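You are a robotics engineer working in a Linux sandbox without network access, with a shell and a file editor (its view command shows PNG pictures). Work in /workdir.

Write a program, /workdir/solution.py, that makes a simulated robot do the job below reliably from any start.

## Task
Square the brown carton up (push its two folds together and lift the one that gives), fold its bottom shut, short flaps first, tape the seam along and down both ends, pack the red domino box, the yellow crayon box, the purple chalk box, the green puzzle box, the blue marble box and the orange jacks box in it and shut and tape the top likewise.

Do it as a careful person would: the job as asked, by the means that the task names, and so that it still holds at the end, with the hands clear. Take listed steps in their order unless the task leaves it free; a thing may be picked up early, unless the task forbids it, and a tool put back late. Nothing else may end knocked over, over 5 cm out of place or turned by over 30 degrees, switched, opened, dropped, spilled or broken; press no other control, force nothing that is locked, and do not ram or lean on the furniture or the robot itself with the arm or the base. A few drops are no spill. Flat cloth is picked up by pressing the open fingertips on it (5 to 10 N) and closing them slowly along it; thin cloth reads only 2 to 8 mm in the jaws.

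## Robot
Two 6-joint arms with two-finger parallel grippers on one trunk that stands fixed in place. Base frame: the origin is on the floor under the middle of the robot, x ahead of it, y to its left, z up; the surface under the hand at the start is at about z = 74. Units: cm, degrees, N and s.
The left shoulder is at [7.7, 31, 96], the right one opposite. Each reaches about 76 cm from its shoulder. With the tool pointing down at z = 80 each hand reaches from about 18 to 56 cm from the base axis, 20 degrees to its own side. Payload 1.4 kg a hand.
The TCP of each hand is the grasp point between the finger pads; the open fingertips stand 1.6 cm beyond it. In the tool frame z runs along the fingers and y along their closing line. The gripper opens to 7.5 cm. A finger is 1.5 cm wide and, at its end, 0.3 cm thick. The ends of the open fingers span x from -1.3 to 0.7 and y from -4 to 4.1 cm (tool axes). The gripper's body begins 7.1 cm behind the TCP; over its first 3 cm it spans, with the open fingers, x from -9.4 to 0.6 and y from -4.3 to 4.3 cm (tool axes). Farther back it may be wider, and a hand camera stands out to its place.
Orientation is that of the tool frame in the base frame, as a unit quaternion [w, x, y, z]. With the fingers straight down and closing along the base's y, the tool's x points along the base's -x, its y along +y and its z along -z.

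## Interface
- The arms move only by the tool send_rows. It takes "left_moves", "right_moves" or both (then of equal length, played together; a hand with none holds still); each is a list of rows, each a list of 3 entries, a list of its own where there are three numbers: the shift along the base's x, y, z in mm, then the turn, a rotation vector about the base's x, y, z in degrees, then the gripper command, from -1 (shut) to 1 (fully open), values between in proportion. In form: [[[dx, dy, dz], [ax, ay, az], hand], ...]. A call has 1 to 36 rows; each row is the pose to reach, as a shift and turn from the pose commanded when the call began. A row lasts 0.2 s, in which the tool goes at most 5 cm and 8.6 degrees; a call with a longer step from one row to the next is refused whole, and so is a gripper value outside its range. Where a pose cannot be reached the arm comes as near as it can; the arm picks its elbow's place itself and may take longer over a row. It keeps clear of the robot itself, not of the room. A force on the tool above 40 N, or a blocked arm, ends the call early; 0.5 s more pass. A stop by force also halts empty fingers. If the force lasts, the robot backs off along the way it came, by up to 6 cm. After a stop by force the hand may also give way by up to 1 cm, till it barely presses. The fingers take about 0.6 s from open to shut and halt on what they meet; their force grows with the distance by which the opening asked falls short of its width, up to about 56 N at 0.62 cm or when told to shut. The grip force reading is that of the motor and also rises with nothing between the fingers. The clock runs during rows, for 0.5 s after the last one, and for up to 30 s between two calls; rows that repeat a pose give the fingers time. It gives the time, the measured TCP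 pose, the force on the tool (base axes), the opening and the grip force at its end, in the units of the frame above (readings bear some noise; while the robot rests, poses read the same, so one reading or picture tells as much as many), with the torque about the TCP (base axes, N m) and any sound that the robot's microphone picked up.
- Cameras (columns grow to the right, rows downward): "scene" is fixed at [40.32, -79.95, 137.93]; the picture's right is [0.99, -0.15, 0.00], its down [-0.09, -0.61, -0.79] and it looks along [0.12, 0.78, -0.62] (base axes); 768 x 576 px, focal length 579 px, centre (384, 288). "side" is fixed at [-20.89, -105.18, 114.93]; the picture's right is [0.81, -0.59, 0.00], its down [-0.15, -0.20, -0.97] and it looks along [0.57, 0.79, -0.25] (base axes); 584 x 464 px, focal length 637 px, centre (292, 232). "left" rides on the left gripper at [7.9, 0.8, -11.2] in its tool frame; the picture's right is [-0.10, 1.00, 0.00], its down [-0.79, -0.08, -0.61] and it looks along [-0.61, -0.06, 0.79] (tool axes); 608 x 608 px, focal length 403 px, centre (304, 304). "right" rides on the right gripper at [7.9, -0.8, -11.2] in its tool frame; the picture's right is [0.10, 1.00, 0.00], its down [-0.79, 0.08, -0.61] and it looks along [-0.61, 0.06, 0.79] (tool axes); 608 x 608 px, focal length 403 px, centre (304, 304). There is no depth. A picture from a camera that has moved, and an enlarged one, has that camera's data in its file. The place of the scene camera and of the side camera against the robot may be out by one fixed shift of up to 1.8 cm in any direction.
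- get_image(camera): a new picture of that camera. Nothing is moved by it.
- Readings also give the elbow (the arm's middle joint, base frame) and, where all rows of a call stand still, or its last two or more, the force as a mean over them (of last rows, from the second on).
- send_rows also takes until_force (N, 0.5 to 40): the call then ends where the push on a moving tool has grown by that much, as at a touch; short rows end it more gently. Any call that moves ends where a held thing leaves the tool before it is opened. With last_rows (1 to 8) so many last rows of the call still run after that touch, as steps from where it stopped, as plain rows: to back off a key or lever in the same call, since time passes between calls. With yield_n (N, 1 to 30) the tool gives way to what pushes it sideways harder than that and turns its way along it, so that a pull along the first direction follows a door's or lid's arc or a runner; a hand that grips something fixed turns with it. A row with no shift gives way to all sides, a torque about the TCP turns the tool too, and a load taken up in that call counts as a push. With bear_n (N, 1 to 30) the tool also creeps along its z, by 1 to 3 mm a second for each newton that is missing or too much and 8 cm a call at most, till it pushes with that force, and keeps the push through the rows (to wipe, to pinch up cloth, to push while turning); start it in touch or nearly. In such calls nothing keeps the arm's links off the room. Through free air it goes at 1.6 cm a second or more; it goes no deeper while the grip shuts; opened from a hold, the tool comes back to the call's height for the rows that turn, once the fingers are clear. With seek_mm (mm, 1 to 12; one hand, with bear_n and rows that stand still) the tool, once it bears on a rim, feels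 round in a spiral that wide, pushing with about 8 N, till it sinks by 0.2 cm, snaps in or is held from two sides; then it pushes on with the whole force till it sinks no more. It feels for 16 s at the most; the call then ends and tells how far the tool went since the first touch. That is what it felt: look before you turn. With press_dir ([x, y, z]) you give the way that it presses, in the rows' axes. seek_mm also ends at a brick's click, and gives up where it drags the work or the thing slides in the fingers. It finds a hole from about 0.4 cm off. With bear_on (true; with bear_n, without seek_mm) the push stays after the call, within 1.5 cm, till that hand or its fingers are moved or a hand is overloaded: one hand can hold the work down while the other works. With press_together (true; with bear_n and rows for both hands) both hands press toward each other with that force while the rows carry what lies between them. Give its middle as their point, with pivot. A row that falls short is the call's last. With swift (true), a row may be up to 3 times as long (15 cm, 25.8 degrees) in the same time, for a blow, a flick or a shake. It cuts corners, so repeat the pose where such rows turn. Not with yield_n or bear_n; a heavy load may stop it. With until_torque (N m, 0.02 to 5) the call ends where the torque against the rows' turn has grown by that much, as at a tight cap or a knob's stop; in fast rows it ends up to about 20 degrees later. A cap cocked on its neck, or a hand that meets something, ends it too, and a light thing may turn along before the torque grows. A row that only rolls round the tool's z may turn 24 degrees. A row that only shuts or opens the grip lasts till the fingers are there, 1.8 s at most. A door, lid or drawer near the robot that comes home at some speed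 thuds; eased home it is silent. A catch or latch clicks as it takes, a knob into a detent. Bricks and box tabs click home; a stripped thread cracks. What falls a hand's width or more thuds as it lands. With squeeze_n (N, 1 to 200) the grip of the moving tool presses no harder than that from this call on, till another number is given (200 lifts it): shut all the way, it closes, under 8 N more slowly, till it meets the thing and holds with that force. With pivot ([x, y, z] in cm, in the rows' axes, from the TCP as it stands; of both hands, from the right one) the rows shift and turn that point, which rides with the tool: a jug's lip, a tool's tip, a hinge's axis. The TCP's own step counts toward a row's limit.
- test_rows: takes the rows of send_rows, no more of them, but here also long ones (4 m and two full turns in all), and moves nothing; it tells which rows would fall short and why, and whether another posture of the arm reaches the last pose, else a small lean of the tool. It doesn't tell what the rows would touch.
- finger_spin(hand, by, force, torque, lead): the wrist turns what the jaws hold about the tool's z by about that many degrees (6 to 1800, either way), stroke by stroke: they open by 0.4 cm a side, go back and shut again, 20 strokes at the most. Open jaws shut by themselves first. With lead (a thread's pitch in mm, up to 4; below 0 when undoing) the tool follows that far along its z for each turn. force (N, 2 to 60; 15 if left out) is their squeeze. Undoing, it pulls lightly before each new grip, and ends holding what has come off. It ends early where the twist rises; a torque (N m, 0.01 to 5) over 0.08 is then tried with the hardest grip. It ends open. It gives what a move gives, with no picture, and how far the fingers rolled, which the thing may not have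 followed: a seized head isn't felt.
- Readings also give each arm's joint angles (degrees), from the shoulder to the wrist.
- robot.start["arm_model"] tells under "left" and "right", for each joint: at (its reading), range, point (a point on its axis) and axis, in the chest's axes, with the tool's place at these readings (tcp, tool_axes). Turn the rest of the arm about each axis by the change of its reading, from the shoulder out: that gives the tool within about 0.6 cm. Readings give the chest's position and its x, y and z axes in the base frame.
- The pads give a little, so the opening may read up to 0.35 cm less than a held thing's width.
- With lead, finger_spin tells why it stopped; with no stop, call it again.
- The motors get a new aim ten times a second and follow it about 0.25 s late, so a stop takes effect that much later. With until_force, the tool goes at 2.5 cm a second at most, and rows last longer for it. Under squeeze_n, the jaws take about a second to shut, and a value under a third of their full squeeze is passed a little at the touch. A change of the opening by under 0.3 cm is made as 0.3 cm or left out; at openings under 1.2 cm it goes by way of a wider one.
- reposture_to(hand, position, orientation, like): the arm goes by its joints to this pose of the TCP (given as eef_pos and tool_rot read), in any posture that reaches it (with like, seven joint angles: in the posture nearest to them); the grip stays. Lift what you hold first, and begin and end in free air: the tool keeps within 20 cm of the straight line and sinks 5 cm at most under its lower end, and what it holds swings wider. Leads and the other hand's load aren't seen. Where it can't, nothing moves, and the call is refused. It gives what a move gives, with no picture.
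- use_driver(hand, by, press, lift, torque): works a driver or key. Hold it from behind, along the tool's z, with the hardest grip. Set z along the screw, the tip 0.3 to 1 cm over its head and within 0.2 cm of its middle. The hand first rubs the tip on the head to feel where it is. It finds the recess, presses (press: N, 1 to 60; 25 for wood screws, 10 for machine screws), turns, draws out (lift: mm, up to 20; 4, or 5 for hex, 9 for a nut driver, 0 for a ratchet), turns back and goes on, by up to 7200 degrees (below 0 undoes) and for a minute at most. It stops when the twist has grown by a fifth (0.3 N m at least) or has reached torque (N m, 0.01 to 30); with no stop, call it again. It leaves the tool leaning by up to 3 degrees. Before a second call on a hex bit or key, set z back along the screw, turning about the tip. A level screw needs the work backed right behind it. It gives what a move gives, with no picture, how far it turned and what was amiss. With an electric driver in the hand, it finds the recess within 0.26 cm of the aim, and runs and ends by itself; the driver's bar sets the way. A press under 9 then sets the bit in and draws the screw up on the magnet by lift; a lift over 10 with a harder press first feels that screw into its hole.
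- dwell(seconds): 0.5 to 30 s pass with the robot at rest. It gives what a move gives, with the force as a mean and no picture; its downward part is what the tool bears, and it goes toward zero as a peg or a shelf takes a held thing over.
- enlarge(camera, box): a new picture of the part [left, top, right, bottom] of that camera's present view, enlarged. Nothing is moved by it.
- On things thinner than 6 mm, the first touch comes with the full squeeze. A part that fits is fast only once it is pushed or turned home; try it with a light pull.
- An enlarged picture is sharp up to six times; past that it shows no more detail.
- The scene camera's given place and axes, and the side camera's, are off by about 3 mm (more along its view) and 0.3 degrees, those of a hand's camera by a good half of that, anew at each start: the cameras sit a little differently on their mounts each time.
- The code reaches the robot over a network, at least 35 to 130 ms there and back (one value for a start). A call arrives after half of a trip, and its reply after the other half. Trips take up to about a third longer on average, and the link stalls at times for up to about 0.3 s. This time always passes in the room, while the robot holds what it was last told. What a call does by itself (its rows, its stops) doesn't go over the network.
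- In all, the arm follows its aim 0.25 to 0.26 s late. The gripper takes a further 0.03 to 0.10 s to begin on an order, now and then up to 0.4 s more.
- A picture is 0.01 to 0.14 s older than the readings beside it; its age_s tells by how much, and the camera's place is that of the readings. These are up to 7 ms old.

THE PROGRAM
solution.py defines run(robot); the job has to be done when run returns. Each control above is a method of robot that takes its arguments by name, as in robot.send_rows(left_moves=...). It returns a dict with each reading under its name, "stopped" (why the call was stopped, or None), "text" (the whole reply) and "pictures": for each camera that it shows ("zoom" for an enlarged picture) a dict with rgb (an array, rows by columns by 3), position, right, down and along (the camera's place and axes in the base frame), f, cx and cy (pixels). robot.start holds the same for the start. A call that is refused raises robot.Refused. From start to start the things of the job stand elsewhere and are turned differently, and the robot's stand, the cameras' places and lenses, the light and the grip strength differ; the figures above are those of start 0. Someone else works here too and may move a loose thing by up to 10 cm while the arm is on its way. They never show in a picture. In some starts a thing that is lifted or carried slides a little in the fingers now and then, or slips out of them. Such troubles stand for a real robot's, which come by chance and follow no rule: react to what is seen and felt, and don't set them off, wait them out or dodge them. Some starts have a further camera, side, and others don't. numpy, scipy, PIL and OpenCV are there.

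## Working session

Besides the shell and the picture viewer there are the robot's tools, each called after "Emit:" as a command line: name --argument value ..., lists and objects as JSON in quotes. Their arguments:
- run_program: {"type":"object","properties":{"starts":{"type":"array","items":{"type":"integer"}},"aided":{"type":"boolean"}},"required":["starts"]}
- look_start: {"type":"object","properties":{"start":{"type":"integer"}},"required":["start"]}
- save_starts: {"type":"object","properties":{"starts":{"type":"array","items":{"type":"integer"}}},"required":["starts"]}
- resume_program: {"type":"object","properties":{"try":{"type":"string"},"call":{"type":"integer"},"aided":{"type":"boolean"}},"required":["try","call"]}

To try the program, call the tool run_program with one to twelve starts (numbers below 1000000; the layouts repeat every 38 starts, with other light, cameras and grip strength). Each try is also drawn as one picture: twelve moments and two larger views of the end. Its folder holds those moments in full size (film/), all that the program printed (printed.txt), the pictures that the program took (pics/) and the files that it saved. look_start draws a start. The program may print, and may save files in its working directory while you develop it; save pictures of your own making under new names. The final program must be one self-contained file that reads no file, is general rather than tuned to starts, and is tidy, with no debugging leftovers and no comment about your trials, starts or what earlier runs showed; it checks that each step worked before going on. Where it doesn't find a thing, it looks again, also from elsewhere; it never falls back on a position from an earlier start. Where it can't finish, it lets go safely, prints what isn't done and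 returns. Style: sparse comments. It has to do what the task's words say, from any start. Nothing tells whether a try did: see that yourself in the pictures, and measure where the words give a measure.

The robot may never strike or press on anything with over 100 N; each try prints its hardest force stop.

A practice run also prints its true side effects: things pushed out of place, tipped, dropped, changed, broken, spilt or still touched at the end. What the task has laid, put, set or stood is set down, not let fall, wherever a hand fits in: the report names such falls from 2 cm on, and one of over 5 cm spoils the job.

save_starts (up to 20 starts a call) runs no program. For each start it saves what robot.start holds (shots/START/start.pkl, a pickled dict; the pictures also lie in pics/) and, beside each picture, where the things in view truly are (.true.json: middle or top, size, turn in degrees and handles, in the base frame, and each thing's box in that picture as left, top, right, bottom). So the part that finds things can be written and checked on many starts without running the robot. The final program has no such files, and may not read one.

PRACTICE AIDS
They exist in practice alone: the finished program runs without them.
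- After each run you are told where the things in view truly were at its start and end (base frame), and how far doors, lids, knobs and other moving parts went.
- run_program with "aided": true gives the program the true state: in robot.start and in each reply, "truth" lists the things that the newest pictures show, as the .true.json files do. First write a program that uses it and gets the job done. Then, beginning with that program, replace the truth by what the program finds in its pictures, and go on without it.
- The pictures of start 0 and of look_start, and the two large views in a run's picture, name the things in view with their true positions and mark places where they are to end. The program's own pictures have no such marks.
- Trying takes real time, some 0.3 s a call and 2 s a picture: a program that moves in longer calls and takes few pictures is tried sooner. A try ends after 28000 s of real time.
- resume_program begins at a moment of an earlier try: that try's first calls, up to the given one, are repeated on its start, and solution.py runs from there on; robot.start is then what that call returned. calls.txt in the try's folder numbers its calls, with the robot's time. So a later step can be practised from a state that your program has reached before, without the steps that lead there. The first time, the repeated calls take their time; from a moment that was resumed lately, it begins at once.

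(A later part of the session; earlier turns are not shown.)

```bash
cd /workdir; cat src2/e_cal.py src2/f_look.py
```

```text
# ---------------------------------------------------------------- calibration

FLAT = carton(0, wall=2)
ARM_DOUBT = vec(0.6, 0.6, 0.6, 2.5, 2.5, 2.5, 0.9, 0.9, 0.9, 0.15, 0.15, 0.15, 0.2, 0.2, 0.2)
SCENE_DOUBT = vec(1.0, 1.0, 1.0, 0.3, 0.3, 0.3)


def difference(A, B):
    D = inv(A) @ B
    return np.concatenate([D[:3, 3], to_rotvec(D[:3, :3])])


def resect(view, shape, T, swing):
    """Fits the view's camera to a thing at T. Returns the fit's covariance, or None if the thing isn't there."""
    sight = T[:3, 3] - view.T[:3, 3]
    grid = np.radians(np.arange(-swing, swing + 0.1)) * np.linalg.norm(sight)
    shifts = (grid[:, None, None] * view.T[:3, 0] + grid[:, None] * view.T[:3, 1]).reshape(-1, 3)
    rolls = np.arange(-(swing // 2), swing // 2 + 1) * 2.0
    scores = np.array([view.agreement(shape, turned(T, rot(sight, r), T[:3, 3]), shifts, 0.8)[0] for r in rolls])
    i, k = np.unravel_index(scores.argmax(), scores.shape)
    R = from_rotvec(np.degrees(np.cross(unit(sight), unit(sight + shifts[k])))) @ rot(sight, rolls[i])
    start, x = pose(view.T[:3, 3], R.T @ view.T[:3, :3]), np.zeros(6)
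    scale = np.linalg.norm(sight) / view.f
    for reach in (1.2, 0.8, 0.5, 0.3, 0.2, 0.15):
        view.T = nudged(start, x)
        p, at, normal, count = view.edges(shape, T, reach)

        def misses(x):
            return ((view.project(apply(T, p), nudged(start, x)) - at) * normal).sum(1) * scale

        x, H = robust_fit(misses, x, reach / 2.5, vec(5, 5, 5, 30, 30, 30))
    view.T = nudged(start, x)
    good = (np.abs(misses(x)) < 0.1).sum()
    return 0.15 ** 2 * np.linalg.inv(H) if good > max(45, 0.5 * count) else None


def viewpoints(bot, hand, target, count):
    """Poses from which the hand sees the target, with joint angles as unlike as can be."""
    arm, random, found = bot.arm[hand], np.random.default_rng(0), []
    for _ in range(1500):
        eye = target + random.uniform((-28, -28, 24), (14, 28, 44))
        T = watching(target, eye, random.normal(size=3))
        q, margin = arm.ik(T)
        if margin > 10 and abs(q[4] - 90) < 60 and arm.balls(q)[:, 2].min() > TABLE + 12 and T[0, 3] < 58:
            if arm.chain(q)[3][0] > 20 and bot.room(hand, q) > 6:
                found.append(q)
        if len(found) == 90:
            break
    if len(found) < count:
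        raise Failure(f"the {hand} hand cannot get a look at the carton")
    found = np.array(found)
    chosen = [found[found[:, 5].argmin()]]
    while len(chosen) < count:
        apart = np.linalg.norm((found[:, None] - chosen) * (1.5, 1, 1, 1, 1, 0.6), axis=2).min(1)
        chosen.append(found[apart.argmax()])
    return [arm.fk(q) for q in sorted(chosen, key=lambda q: q[5])]


def adjust(bot, fits, T):
    """Finds the errors of arms and cameras from views fitted to a thing at T; gives its pose and the views' misfits."""
    slack = {True: vec(0.1, 0.1, 0.1, 0.16, 0.16, 0.16), False: vec(0.05, 0.05, 0.05, 0.02, 0.02, 0.02)}
    weights = [np.linalg.inv(np.linalg.cholesky(cov + np.diag(slack[v.camera in HANDS] ** 2))) for v, cov in fits]
    doubt = np.concatenate([(5, 5, 10), SCENE_DOUBT, ARM_DOUBT, ARM_DOUBT])

    def misfits(x):
        bot.scene_error = x[3:9]
        for arm, part in zip(bot.arm.values(), x[9:].reshape(2, -1)):
            arm.offset, arm.shift, arm.mount = np.split(part, (6, 9))
        moved = T @ inv(slid(T, x))
        return np.array([w @ difference(v.T, moved @ bot.lens(v)) for (v, _), w in zip(fits, weights)])

    x = least_squares(lambda x: np.concatenate([misfits(x).ravel(), x / doubt]), 0 * doubt, x_scale=doubt,
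                      loss="soft_l1", f_scale=2.0, max_nfev=25).x
    return slid(T, x), np.linalg.norm(misfits(x), axis=1)


# ---------------------------------------------------------------- finding things

# the colour that gives a thing away, its height and the size of its patch
MARKS = {"carton": ("card", 0.5, 20), "gun": ("tape", 4, 8), **{c: (c, 0.7 * s[2], 4) for c, s in TOYS.items()}}
BENCH = np.array([(x, y, TABLE + 2) for x in (32, 44, 56) for y in range(-50, 40, 12)], float)


class Moved(Failure):
    pass


class Lookout:
    """Knows where the things are."""

    def __init__(self, robot):
        self.bot = Bot(robot)
        self.things, self.held, self.table, self.table_views = self.bot.obstacles, {}, None, []

    def where(self, name):
        return self.things[name][1]

    def corners(self, name):
        shape, T = self.things[name]
        return apply(T, shape.corners)

    def glance(self, hand, target, away=34.0):
        """A view of the target from the hand's camera, or None if the arm cannot get one."""
        bot, arm, choices = self.bot, self.bot.arm[hand], []
        home = unit((arm.base - target) * (1, 1, 0))
        for rise, bearing, far in product((75, 60, 45, 33), (0, -35, 35), (1, 1.3)):
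            side = rot(Z, bearing) @ home
            T = watching(target, target + far * away * (side * cosd(rise) + Z * sind(rise)), side)
            q, margin = arm.ik(T)
            if margin > 5 and bot.room(hand, q) > 4:
                choices.append((abs(rise - 65) + abs(bearing) / 3 + 50 * far, T))
        if not choices:
            return None
        bot.travel(hand, min(choices, key=lambda c: c[0])[1])
        return bot.view(hand)

    def scan(self, view, name, shapes):
        """The best sighting of the thing among the patches of its colour, or None."""
        colour, height, size = MARKS[name]
        others = [(s, T) for n, (s, T) in self.things.items() if n in ("gun", "sign") and n != name]
        found = []
        for p in spots(view, colour, height, size, 4):
            taken = any(s.clearance(apply(inv(T), p + 2 * Z)) < 1 for s, T in others)
            if not taken and (name not in TOYS or self.table is None or self.table.inset([p]) > -4):
                found += [locate([view], shape, pose(p), 2 + size / 3, 90 if name in TOYS else 180) for shape in shapes]
        return max((s for s in found if s.sure), key=lambda s: s.merit, default=None)

    def sweep(self, hands, near):
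        """Views of the table: the scene camera's, then the hands', nearest first."""
        self.bot.stand_back(BENCH if near is None else near + 6 * np.vstack([np.eye(3), -np.eye(3)[:2]]))
        yield self.bot.view("scene", vec(46, 8, TABLE) if near is None else near, 32)
        yield self.bot.view("scene")
        targets = [(h, vec(x, y * self.bot.arm[h].side, TABLE)) for h in hands for y in (15, 55, 35, -5) for x in (42, 62)]
        if near is not None:
            targets = [(hands[0], near)] + sorted(targets, key=lambda t: np.linalg.norm(t[1] - near))
        for hand, target in targets:
            self.bot.stand_back(target[None], [h for h in HANDS if h != hand])
            view = self.glance(hand, target)
            if view:
                yield view

    def search(self, name, shapes, hands=HANDS):
        near = self.where(name)[:3, 3] if name in self.things else None
        for view in self.sweep(hands, near):
            seen = self.scan(view, name, shapes)
            if seen:
                self.things[name] = seen.shape, seen.T
                return view
        raise Failure(f"the {name} is not to be found")

    def see_carton(self, shapes=None, guess=None, reach=1.5, turn=5.0, free=()):
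        """Finds the carton near the guess, in the likeliest of these shapes. The free hands may go and look."""
        bot = self.bot
        shapes, guess = shapes or [self.things["carton"][0]], self.where("carton") if guess is None else guess
        middle = guess[:3, 3] + shapes[0].middle * Z
        bot.stand_back(apply(guess, shapes[0].corners[::3]), free)
        views = [bot.view("scene", middle, 21 + reach)]

        def best(reach, turn):
            return max((locate(views, shape, guess, reach, turn) for shape in shapes), key=lambda s: s.merit)

        seen = best(reach, turn)
        if not seen.sure:
            views += [self.glance(h, middle, 40) if h in free else bot.view(h) for h in HANDS]
            views = [v for v in views if v]
            seen = best(reach, turn)
        if not seen.sure:
            views[0] = bot.view("scene", middle, 36)
            seen = best(14, 45)
        expect(seen.sure, "the carton is not to be seen as it should be")
        self.things["carton"] = seen.shape, seen.T
        return views

    def calibrate(self):
        """Takes the flat carton as a target, to learn where the hands and the cameras truly are."""
        bot = self.bot
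        for _ in range(3):
            self.search("carton", [FLAT])
            bot.stand_back(self.corners("carton")[::3])
            T = self.where("carton")
            views = [bot.view("scene", T[:3, 3], 26)]
            sign = locate([bot.view("scene")], SIGN, pose(T[:3, 3] + 24 * X), 26, 45)
            if sign.sure:
                self.things["sign"] = SIGN, sign.T
            for hand in HANDS:
                for U in viewpoints(bot, hand, T[:3, 3], 8):
                    bot.travel(hand, U)
                    views.append(bot.view(hand))
                bot.stand_back(self.corners("carton")[::3], [hand])
            views.append(bot.view("scene", T[:3, 3], 26))
            fits = [(v, resect(v, FLAT, T, 2 if v.camera == "scene" else 6)) for v in views]
            fits = [(v, cov) for v, cov in fits if cov is not None]
            T, misfit = adjust(bot, fits, T)
            good = [v.camera for (v, _), m in zip(fits, misfit) if m < 6]
            if good.count("scene") == 2 and min(good.count(h) for h in HANDS) >= 5:
                break
        else:
            raise Failure("the cameras and the arms do not agree")
        for h, arm in bot.arm.items():
            arm.goal, arm.turning = bot.read(h), bot.joints(h)
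        for view in views:
            view.T = bot.lens(view)
        self.things["carton"], self.table_views = (FLAT, T), views[::2]

    def survey(self):
        bot = self.bot
        bot.stand_back(BENCH)
        whole, close = bot.view("scene"), bot.view("scene", vec(48, 14, TABLE), 30)
        if "sign" in self.things:
            self.things["sign"] = SIGN, locate([whole], SIGN, self.where("sign"), 4, 4).T
        looks = [self.glance("right", vec(x, y, TABLE), 40) for x, y in ((58, -58), (38, -62))]
        looks = [v for v in looks if v]
        self.table, self.table_views = Tabletop(self.table_views + [whole] + looks), []
        for name, views in [("gun", looks + [whole])] + [(colour, [close, whole]) for colour in TOYS]:
            shape = GUN if name == "gun" else toy(name, TOYS[name])
            seen = next(filter(None, (self.scan(v, name, [shape]) for v in views)), None)
            if seen:
                self.things[name] = shape, seen.T
            else:
                self.search(name, [shape], HANDS[::-1] if name == "gun" else HANDS)
        self.gun_home = self.where("gun")
```

```bash
cd /workdir; cat src2/g_hand.py src2/h_gun.py
```

```text
# ---------------------------------------------------------------- handling

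POSTURES = np.array([aim(leaning(rot(Z, way) @ X, lean), rot(Z, spin) @ X) for lean in (0, 15, 30, 45, 60)
                     for way in range(0, 360 if lean else 1, 30) for spin in range(5, 365, 30)])
TOY_SQUEEZE, TOY_WEIGHT, GUN_WEIGHT = 18, 1.2, 4.5


def backed(T, by=1.0):
    """The pose from which a grip is approached."""
    return shifted(T, by * (4.5 * Z - 3.5 * T[:3, 2]))


def toy_grip(size, flip, lean, along, depth):
    """The tool's pose in a toy's frame; the fingers lean away from the camera's side, and reach depth below its top."""
    R = rot(Z, flip) @ aim(leaning(X, lean), -X)
    corner = vec(0.7 if lean > 0 else -1.3, 0, 1.6)
    p = reaching((along, 0, 0), R, vec(-0.3, 0, 1.2))[:3, 3] * (1, 1, 0)
    return pose(p + Z * (max(size[2] - depth, 0.4) - (R @ corner)[2]), R)


class Handler(Lookout):
    """Takes things, puts them down and slides the carton."""

    def clearance(self, pts, but=()):
        """How far the points keep from the things."""
        near = [(s, T) for name, (s, T) in self.things.items()
                if name not in but and np.linalg.norm(pts - T[:3, 3], axis=1).min() < (12 if name in TOYS else 40)]
        return min([s.clearance(apply(inv(T), pts)).min() for s, T in near], default=9.0)

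    def ease(self, hand, T, opening, but=()):
        """How well the hand can come to this grip: at least 0 if it can, and 1 with room to spare."""
        arm, stations = self.bot.arm[hand], [T, backed(T, 0.4), backed(T)]
        reach = arm.margin(T, stations[2]) - 2
        if reach < 0:
            return reach - 9
        pts = np.vstack([apply(U, outline(opening)) for U in stations[:2]])
        body = pts[np.tile(outline(opening)[:, 2] < -3, 2)]
        return min(1.0, reach / 8, self.clearance(pts, but) - 0.25, body[:, 2].min() - TABLE - 1.5)

    def take(self, hand, name, plan, squeeze, width, weight):
        """Grips a thing and lifts it a little. plan() gives the grip in its frame, the opening, and the grip's skew."""
        bot, arm = self.bot, self.bot.arm[hand]
        for _ in range(5):
            grip, opening, skew = plan()
            shape, T = self.things[name]
            bot.jaws(**{hand: opening}, rows=2)
            bot.travel(hand, backed(T @ skew @ grip))
            bot.settle(hand, tries=1)
            seen = locate([bot.view(hand)], shape, T, 1.5, 10)
            if not seen.sure:
                self.find(name)
                continue
            self.things[name] = shape, seen.T
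            if gap(seen.T, T)[0] > 1.2 or gap(seen.T, T)[1] > 8:
                continue
            goal = seen.T @ skew @ grip
            bot.move(**{hand: backed(goal, 0.5)})
            bot.settle(hand, within=0.15)
            bot.move(**{hand: goal}, step=1.0)
            bot.settle(hand, tries=int(bot.miss(hand)[2] < 0.5))
            if np.linalg.norm(bot.miss(hand)) < 0.7:
                bot.jaws(**{hand: 0}, squeeze=squeeze, rows=7)
                if abs(bot.width(hand) - width + 0.1) < 0.5:
                    slid_by = inv(skew) @ inv(seen.T) @ bot.read(hand)
                    arm.carry(shape, shifted(grip, (slid_by[:3, 3] - grip[:3, 3]) * (1, 0, 1)), weight)
                    self.held[hand] = name, self.things.pop(name)[0]
                    bot.move(**{hand: shifted(goal, 3.5 * Z)}, step=1.2)
                    return
                bot.jaws(**{hand: opening})
            bot.move(**{hand: backed(goal)})
            self.find(name)
        raise Failure(f"the {name} cannot be gripped")

    def release(self, hand, T, opening):
        """Lowers what the hand holds till it rests at T, and opens."""
        bot, arm = self.bot, self.bot.arm[hand]
        goal = T @ arm.grip
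        bot.move(**{hand: shifted(goal, 1.5 * Z)}, step=1.5)
        bot.settle(hand, tries=2)
        bot.move(**{hand: goal}, step=0.5)
        arm.weight = 0.0
        bot.press(**{hand: -1.0 * Z}, rows=3)
        bot.press(**{hand: 0 * Z}, rows=1)
        bot.jaws(**{hand: opening}, rows=4)
        name, shape = self.held.pop(hand)
        self.things[name] = shape, T
        arm.carry()

    def put(self, hand, T, opening):
        bot, arm = self.bot, self.bot.arm[hand]
        goal = T @ arm.grip
        bot.travel(hand, shifted(goal, 4.5 * Z), step=2.5)
        self.release(hand, T, opening)
        bot.move(**{hand: backed(goal)}, step=1.5)

    def find(self, name):
        if name == "gun":
            self.search(name, [GUN], HANDS[::-1])
        else:
            a, b, c = TOYS[name]
            hands = HANDS if name not in self.things or self.where(name)[1, 3] > 0 else HANDS[::-1]
            self.search(name, [toy(name, size) for size in ((a, b, c), (a, c, b), (b, c, a))], hands)

    def toy_grips(self, hand, name):
        """Ways to grip the toy, the best first: their merit, the grip, the opening and the skew."""
        (shape, T), found = self.things[name], []
        size, arm = shape.size, self.bot.arm[hand]
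        for twist, tilt in ((0, 0), (12, 0), (-12, 0), (0, 9), (0, -9), (12, 9), (-12, 9), (12, -9), (-12, -9)):
            skew = pose(Z * 3 * sind(abs(tilt)), rot(Z, twist) @ rot(X, tilt))
            for flip, lean, along, depth in product((0, 180), (-15, 0, 15, 30, 42, 52), (0, -1, 1), (2.6, 1.6)):
                grip = toy_grip(size, flip, lean, along * (size[0] / 2 - 2.2), depth)
                if arm.margin(T @ skew @ grip) < 2:
                    continue
                for spare in (2.2, 1.3)[:1 + (twist == 0)]:
                    opening = min(7.5, size[1] + spare + abs(twist) / 20)
                    ease = self.ease(hand, T @ skew @ grip, opening, [name])
                    cost = abs(twist) / 30 + abs(tilt) / 20 + abs(lean) / 150 + 0.2 * abs(along) - 0.15 * (depth + spare)
                    if ease > -0.4:
                        found.append((min(ease, 0.7) * (1 if ease > 0 else 5) - cost, grip, opening, skew))
            if len(found) > 30 and max(f[0] for f in found) > 1:
                break
        return sorted(found, key=lambda f: -f[0])

    def draw_near(self, name):
        """Presses on a toy that lies beyond a grip, and drags it closer."""
        bot, (shape, T) = self.bot, self.things[name]
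        hand = min(HANDS, key=lambda h: np.linalg.norm(bot.arm[h].base - T[:3, 3]))
        arm = bot.arm[hand]
        home = unit((arm.base - T[:3, 3]) * (1, 1, 0))
        ways = [far * rot(Z, a) @ home for far in (9, 6) for a in (0, 25, -25, 50, -50)]
        way = max(ways, key=lambda d: min(2.0, *(self.clearance(self.corners(name) + t * d, [name]) for t in (0.5, 1))))
        top = T[:3, 3] + shape.size[2] * Z + 0.8 * home
        tips = [(reaching(top, aim(leaning(-home, lean), rot(Z, spin) @ home), vec(0.7 * cosd(spin), 0, 1.6)), lean)
                for lean in (30, 40, 48, 55, 62) for spin in (0, 80, -80)]
        tips = [U for U, _ in tips if arm.margin(U, shifted(U, 2.5 * Z)) > 0.5 and self.ease(hand, shifted(U, 3 * home), 0) > -0.5]
        expect(tips, f"the {name} box is out of reach")
        bot.jaws(**{hand: 0}, rows=2)
        bot.travel(hand, shifted(tips[0], 4 * Z + 3 * home))
        bot.move(**{hand: shifted(tips[0], 1.5 * Z)})
        bot.settle(hand)
        bot.move(**{hand: tips[0]}, push={hand: -6 * Z}, rows=4)
        bot.move(**{hand: shifted(tips[0], way)}, push={hand: -6 * Z + 2 * unit(way)}, step=0.8)
        bot.move(**{hand: shifted(tips[0], way + 5 * Z)}, push={hand: 0 * Z}, rows=4)
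        self.things[name] = shape, shifted(T, way)
        self.find(name)

    def free_places(self, name, xs, ys, yaws, zones=()):
        """Poses on the table for a thing, each with its distance from the others and from the zones."""
        shape, places = self.things[name][0], []
        rim = shape.rows[::2, 0]
        for x, y, yaw in product(xs, ys, yaws):
            T = placed(x, y, yaw)
            pts = apply(T, rim)
            if self.table.inset(pts) > 1.0 and all(zone.outside(pts).min() > 0.7 for zone in zones):
                places.append((self.clearance(pts, [name]), T))
        return places

    def move_toy(self, name, places):
        """Brings a toy to the first of these places that a hand can serve."""
        for _ in range(4):
            options = sorted(((g[0] + 0.2 * (h == "left"), h, *g[1:]) for h in HANDS for g in self.toy_grips(h, name)),
                             key=lambda o: -o[0])[:40]
            choice = next(((o, T) for least in (0.7, 0) for first in (options[:8], options[8:]) for T in places()
                           for o in first if self.ease(o[1], T @ o[2], o[3], [name]) >= least), None)
            if choice is None:
                self.draw_near(name)
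                continue
            (_, hand, grip, opening, skew), target = choice
            planned = self.things[name]

            def plan():
                if self.things[name][0] is not planned[0] or gap(self.where(name), planned[1])[0] > 1.2:
                    raise Moved(f"the {name} box has moved")
                return grip, opening, skew

            self.bot.stand_back(np.array([planned[1][:3, 3], target[:3, 3]]), [HANDS[hand == "left"]])
            try:
                self.take(hand, name, plan, TOY_SQUEEZE, planned[0].size[1], TOY_WEIGHT)
            except Moved:
                continue
            return self.put(hand, target, opening)
        raise Failure(f"the {name} box cannot be moved")

    def approach(self, **poses):
        """Brings the hands near the carton, and makes sure that it is still where it was."""
        for hand, T in poses.items():
            self.bot.travel(hand, T)
        before = self.where("carton")
        self.see_carton()
        moved = gap(before, self.where("carton"))
        if moved[0] > 1.2 or moved[1] > 4:
            raise Moved("the carton has moved")

    def fingering(self, hand, frames, normal, half, height):
        """The hand's poses, one for each frame of the carton, with a fingertip on the middle of this face."""
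        arm, top = self.bot.arm[hand], self.things["carton"][0].corners[:, 2].max()
        pts = outline(0.0) - FINGERTIP
        far = np.linalg.norm(pts, axis=1)
        middle = blend(frames[0], frames[-1], 0.5)
        choices = []
        for follow in (1.0, 0.5, 0.0)[:1 + 2 * (gap(frames[0], frames[-1])[1] > 10)]:
            poses, scores = [], []
            for T in frames:
                R = rot(Z, (1 - follow) * wrap(yaw_of(middle) - yaw_of(T))) @ POSTURES
                p = pts @ R.transpose(0, 2, 1)
                rise = height - (p[:, far < 2.5, 2].min(1) if height < 1 else np.zeros(len(R)))
                z = p[..., 2] + rise[:, None]
                out = -np.where((far < 2.5) & (z < top), p @ normal, 9).min(1)
                room = np.minimum(np.maximum(p @ normal + out[:, None], z - top), z)
                scores.append((room / np.minimum(far, 9).clip(1))[:, far > 2.5].min(1))
                poses.append((R, np.outer(half + out, normal) + np.outer(rise, Z)))
            for i, score in enumerate(np.min(scores, 0)):
                if score > 0.08:
                    choices.append((min(score, 0.4), [T @ reaching(p[i], R[i]) for T, (R, p) in zip(frames, poses)]))
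        best = (-np.inf, None)
        for score, path in sorted(choices, key=lambda c: -c[0]):
            if 50 * score + 15 < best[0]:
                break
            above = shifted(path[0], 5 * Z + 2.5 * frames[0][:3, :3] @ normal)
            merit = 50 * score + min(15, arm.margin(path[0], path[-1])) - 3 * abs(path[0][2, 2] + 0.8)
            if merit > best[0] and arm.margin(above, *path) > 2:
                qs = [arm.ik(T)[0] for T in path]
                room = min(self.clearance(apply(T, outline(0.0)), ["carton"]) for T in path)
                trunk = min(distance(arm.balls(q)[:45], TRUNK) for q in qs)
                if np.abs(np.diff(qs, axis=0)).max() < 60 and trunk > 1:
                    best = max(best, (merit + 10 * min(0, room - 1), path), key=lambda b: b[0])
        return best[1]

    def clamp(self, normal, goal):
        """One stroke: presses the fingertips on two opposite faces and takes the carton to the goal."""
        bot, (shape, T) = self.bot, self.things["carton"]
        flat = shape.wall < 30
        half = (shape.corners @ normal).max() if flat else (vec(LONG, WIDE, 0) + BOARD) @ np.abs(normal)
        count = 1 + int(np.ceil(max(gap(T, goal)[1] / 23, gap(T, goal)[0] / 12, 1)))
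        frames = [blend(T, goal, t) for t in np.linspace(0, 1, count)]
        normals = {"left": normal, "right": -normal}
        paths = {h: self.fingering(h, frames, n, half, 0.0 if flat else shape.middle - 0.7) for h, n in normals.items()}
        if not all(paths.values()):
            return False
        force, down = (4.0, 1.5) if flat else (7.0, 0.0)

        def outward(hand, i):
            return frames[i][:3, :3] @ normals[hand]

        def hands(i, out, up=0.0):
            return {h: shifted(paths[h][i], out * outward(h, i) + up * Z) for h in HANDS}

        def squeeze(i):
            return {h: -force * outward(h, i) - down * Z for h in HANDS}

        bot.jaws(left=0, right=0, rows=2)
        self.approach(**hands(0, 2.5, 5))
        bot.move(**hands(0, 1.5, 0.8 * flat), step=1.5)
        bot.settle(*HANDS)
        bot.move(**hands(0, 1.5), push={h: -down * Z for h in HANDS})
        bot.move(**hands(0, 0), push=squeeze(0), rows=6)
        out = np.mean([bot.miss(h) @ outward(h, 0) for h in HANDS])
        for i in range(1, count if abs(out) < 1.3 else 0):
            bot.move(**hands(i, out), push=squeeze(i), step=1.0, turn=4)
        i = -1 if abs(out) < 1.3 else 0
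        bot.move(**hands(i, out + 0.5), push={h: -down * Z for h in HANDS}, rows=4)
        bot.move(**{h: [hands(i, 2.5)[h], hands(i, 3.5, 5)[h]] for h in HANDS}, push={h: 0 * Z for h in HANDS}, step=1.5)
        self.things["carton"] = shape, frames[i]
        self.see_carton(reach=3, turn=12, free=HANDS)
        return True

    def slide(self, place, turn=0.0, within=(1.5, 4.0)):
        """Slides the carton to a place, with its length across the robot; turn adds a half turn."""
        shape, T = self.things["carton"]
        turn += wrap(-90 - yaw_of(T), 360 if shape is FLAT else 180)
        for _ in range(10):
            T = self.where("carton")
            if np.linalg.norm(T[:2, 3] - place) < within[0] and abs(turn) < within[1]:
                self.things["carton"] = shape, T if T[1, 0] < 0 else slid(T, (0, 0, 180))
                return
            strokes = []
            for normal, most in product((X, Y, -X, -Y), (46, 32, 18)):
                bearing = wrap(yaw_of(T) + atand(normal[1], normal[0]) - 90)
                step = np.clip(bearing + turn, -most, most) - bearing
                if abs(bearing) < 62 and (abs(turn - step) < max(abs(turn) - 8, 0.1) or abs(turn) < within[1]):
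                    strokes.append((abs(turn - step) + abs(bearing) / 10, normal, step))
            strokes.sort(key=lambda s: s[0])
            goals = [(n, placed(*(T[:2, 3] + t * (place - T[:2, 3])), yaw_of(T) + step))
                     for t in (1, 0.5) for _, n, step in strokes]
            expect(any(self.clamp(*g) for g in goals), "the hands cannot reach round the carton")
            turn -= wrap(yaw_of(self.where("carton")) - yaw_of(T))
        raise Failure("the carton does not slide")


# ---------------------------------------------------------------- the tape gun

TAPING_GRIP = pose(HANDLE, aim(leaning(X, 15), X))
CARRYING_GRIPS = [reaching((along, HANDLE[1], 0.7), aim(leaning(way * X, lean), -X), vec(0.7 * (way > 0) - 1.3 * (way < 0), 0, 1.6))
                  for lean, way in ((15, 1), (28, 1), (40, 1), (50, 1), (0, 1), (15, -1)) for along in (-9.5, -11.5, -14)]


class Gunner(Handler):
    """Moves the tape gun, and lays tape with it."""

    def carrying_grip(self, *poses):
        for least in (0.5, 0):
            for grip in CARRYING_GRIPS:
                clear = GUN.parts[0].outside(apply(grip, outline(2.2))).min() > 0.3
                if clear and all(self.ease("right", T @ grip, 5.5, ["gun"]) >= least for T in poses):
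                    return grip
        return None

    def move_gun(self, T):
        def plan():
            grip = self.carrying_grip(self.where("gun"), T)
            expect(grip is not None, "the tape gun is out of reach")
            return grip, 5.5, np.eye(4)

        self.take("right", "gun", plan, 200, 2.2, GUN_WEIGHT)
        self.put("right", T, 5.5)
        self.see_gun()

    def see_gun(self):
        seen = locate([self.bot.view("right")], GUN, self.where("gun"), 3, 15)
        if seen.sure:
            self.things["gun"] = GUN, seen.T
        else:
            self.find("gun")

    def gun_ready(self, T, least=0.0):
        return (self.ease("right", T @ TAPING_GRIP, 5.5, ["gun"]) >= least
                and all(zone.outside(apply(T, GUN.corners)).min() > 0 for zone in self.zones))

    def stage_gun(self):
        """Lays the gun out of the way, turned so that the wrist can take it for taping."""
        for _ in range(3):
            now = self.where("gun")
            if self.gun_ready(now):
                return
            places = self.free_places("gun", np.arange(32, 66, 3), np.arange(-76, -44, 3), (50, 70, 90, -135), self.zones)
            places.sort(key=lambda p: gap(p[1], now)[0] + gap(p[1], now)[1] / 8 - 3 * min(p[0], 4))
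            T = next((T for least in (0.9, 0.3) for room, T in places
                      if room > 1.5 and self.gun_ready(T, least) and self.carrying_grip(now, T) is not None), None)
            expect(T is not None, "there is no place within reach for the tape gun")
            self.move_gun(T)
        raise Failure("the tape gun cannot be laid ready")

    def return_gun(self):
        for _ in range(3):
            off = gap(*(T @ pose((-4, -1, 0)) for T in (self.where("gun"), self.gun_home)))
            if off[0] < 2 and off[1] < 10:
                return
            self.move_gun(self.gun_home)
        raise Failure("the tape gun is not back in its place")

    def pick_gun(self):
        def plan():
            if not self.gun_ready(self.where("gun")):
                raise Moved("the tape gun has moved")
            self.gun_rest = self.where("gun")
            return TAPING_GRIP, 5.5, np.eye(4)

        self.take("right", "gun", plan, 200, 2.2, GUN_WEIGHT)
        self.feel_grip("right")

    def feel_grip(self, hand):
        """Sees how the held thing sits between the pads."""
        bot, arm, (name, shape) = self.bot, self.bot.arm[hand], self.held[hand]
        view, tool = bot.view(hand), bot.read(hand)

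        def slip(T, x):
            return tool @ pose((x[0], 0, x[1]), rot(Y, x[2])) @ inv(tool) @ T

        guess = tool @ inv(arm.grip)
        tries = [Sighting([view], shape, slip(guess, x), (0.8, 0.5, 0.3, 0.2), slip, (0.5, 0.5, 5.0))
                 for x in [(0, 0, 0)] + [s * d for d in np.diag((1.2, 1.0, 10)) for s in (-1, 1)]]
        seen = max(tries, key=lambda s: s.merit - 0.1 * gap(s.T, guess)[0])
        grip = inv(seen.T) @ tool if seen.share > 0.5 and seen.count > 25 else arm.grip
        arm.carry(shape, grip, arm.weight, apply(inv(grip), ROLLER) if name == "gun" else FINGERTIP)

    def strip(self, B, midway):
        """Rolls tape up the right end wall and along the seam to past its middle. B lies amid the upper hinges."""
        bot, arm, u = self.bot, self.bot.arm["right"], B[:3, 0]
        aside = 0.0

        def roller_at(x, z, tilt):
            down, axle = leaning(-u, tilt), np.cross(u, Z)
            R = np.column_stack([down, np.cross(axle, down), axle])
            return reaching(apply(B, (x, aside, z)), R, ROLLER) @ arm.grip

        def go(x, z, tilt=12, push=(0, 0), step=0.6, rows=2, steer=0.6):
            nonlocal aside
            bot.move(right=roller_at(x, z, tilt), push={"right": push[0] * u + push[1] * Z}, step=step, turn=4, rows=rows)
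            at = apply(inv(B), bot.tip("right"))
            aside = np.clip(aside - steer * at[1], -2, 2)
            return at

        wall = LONG + BOARD + 1.2
        bot.travel("right", roller_at(wall + 5, -6, 12), step=2.5)
        self.feel_grip("right")
        go(wall + 2.5, -6, steer=0)
        bot.settle("right")
        bot.heard = ""
        at = go(wall, -6, push=(-1, 0))
        at = go(at[0], -6, push=(-3, 0))
        for z in (-6, -4.2, -2.4, -0.8):
            at = go(at[0], z, push=(-5, 1))
        expect(abs(at[0] - wall) < 3, "the roller is not on the carton's wall")
        edge, top = at[0], 1.5
        go(edge - 0.2, top - 1.1, push=(-4, 0))
        go(edge - 0.8, top + 0.2, push=(-1, 0))
        go(edge - 1.8, top + 0.2)
        at = go(edge - 1.8, top, push=(-1, -6), rows=4)
        for x, tilt in ((7.5, 15), (5.5, 15), (4, 15), (2, 22), (0, 25), (-2, 25)):
            if x == 2:
                midway()
            at = go(x, np.clip(at[2], top - 1.2, top + 1), tilt, push=(-2, -7))
        go(at[0], at[2], 30, steer=0, rows=4)
        go(at[0], at[2] + 4, 35, steer=0, step=1)
        for x, z in ((8, 10), (16, 10), (24, 10)):
            if "snap" not in bot.heard:
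                go(x, z, 30, step=2, steer=0)
```

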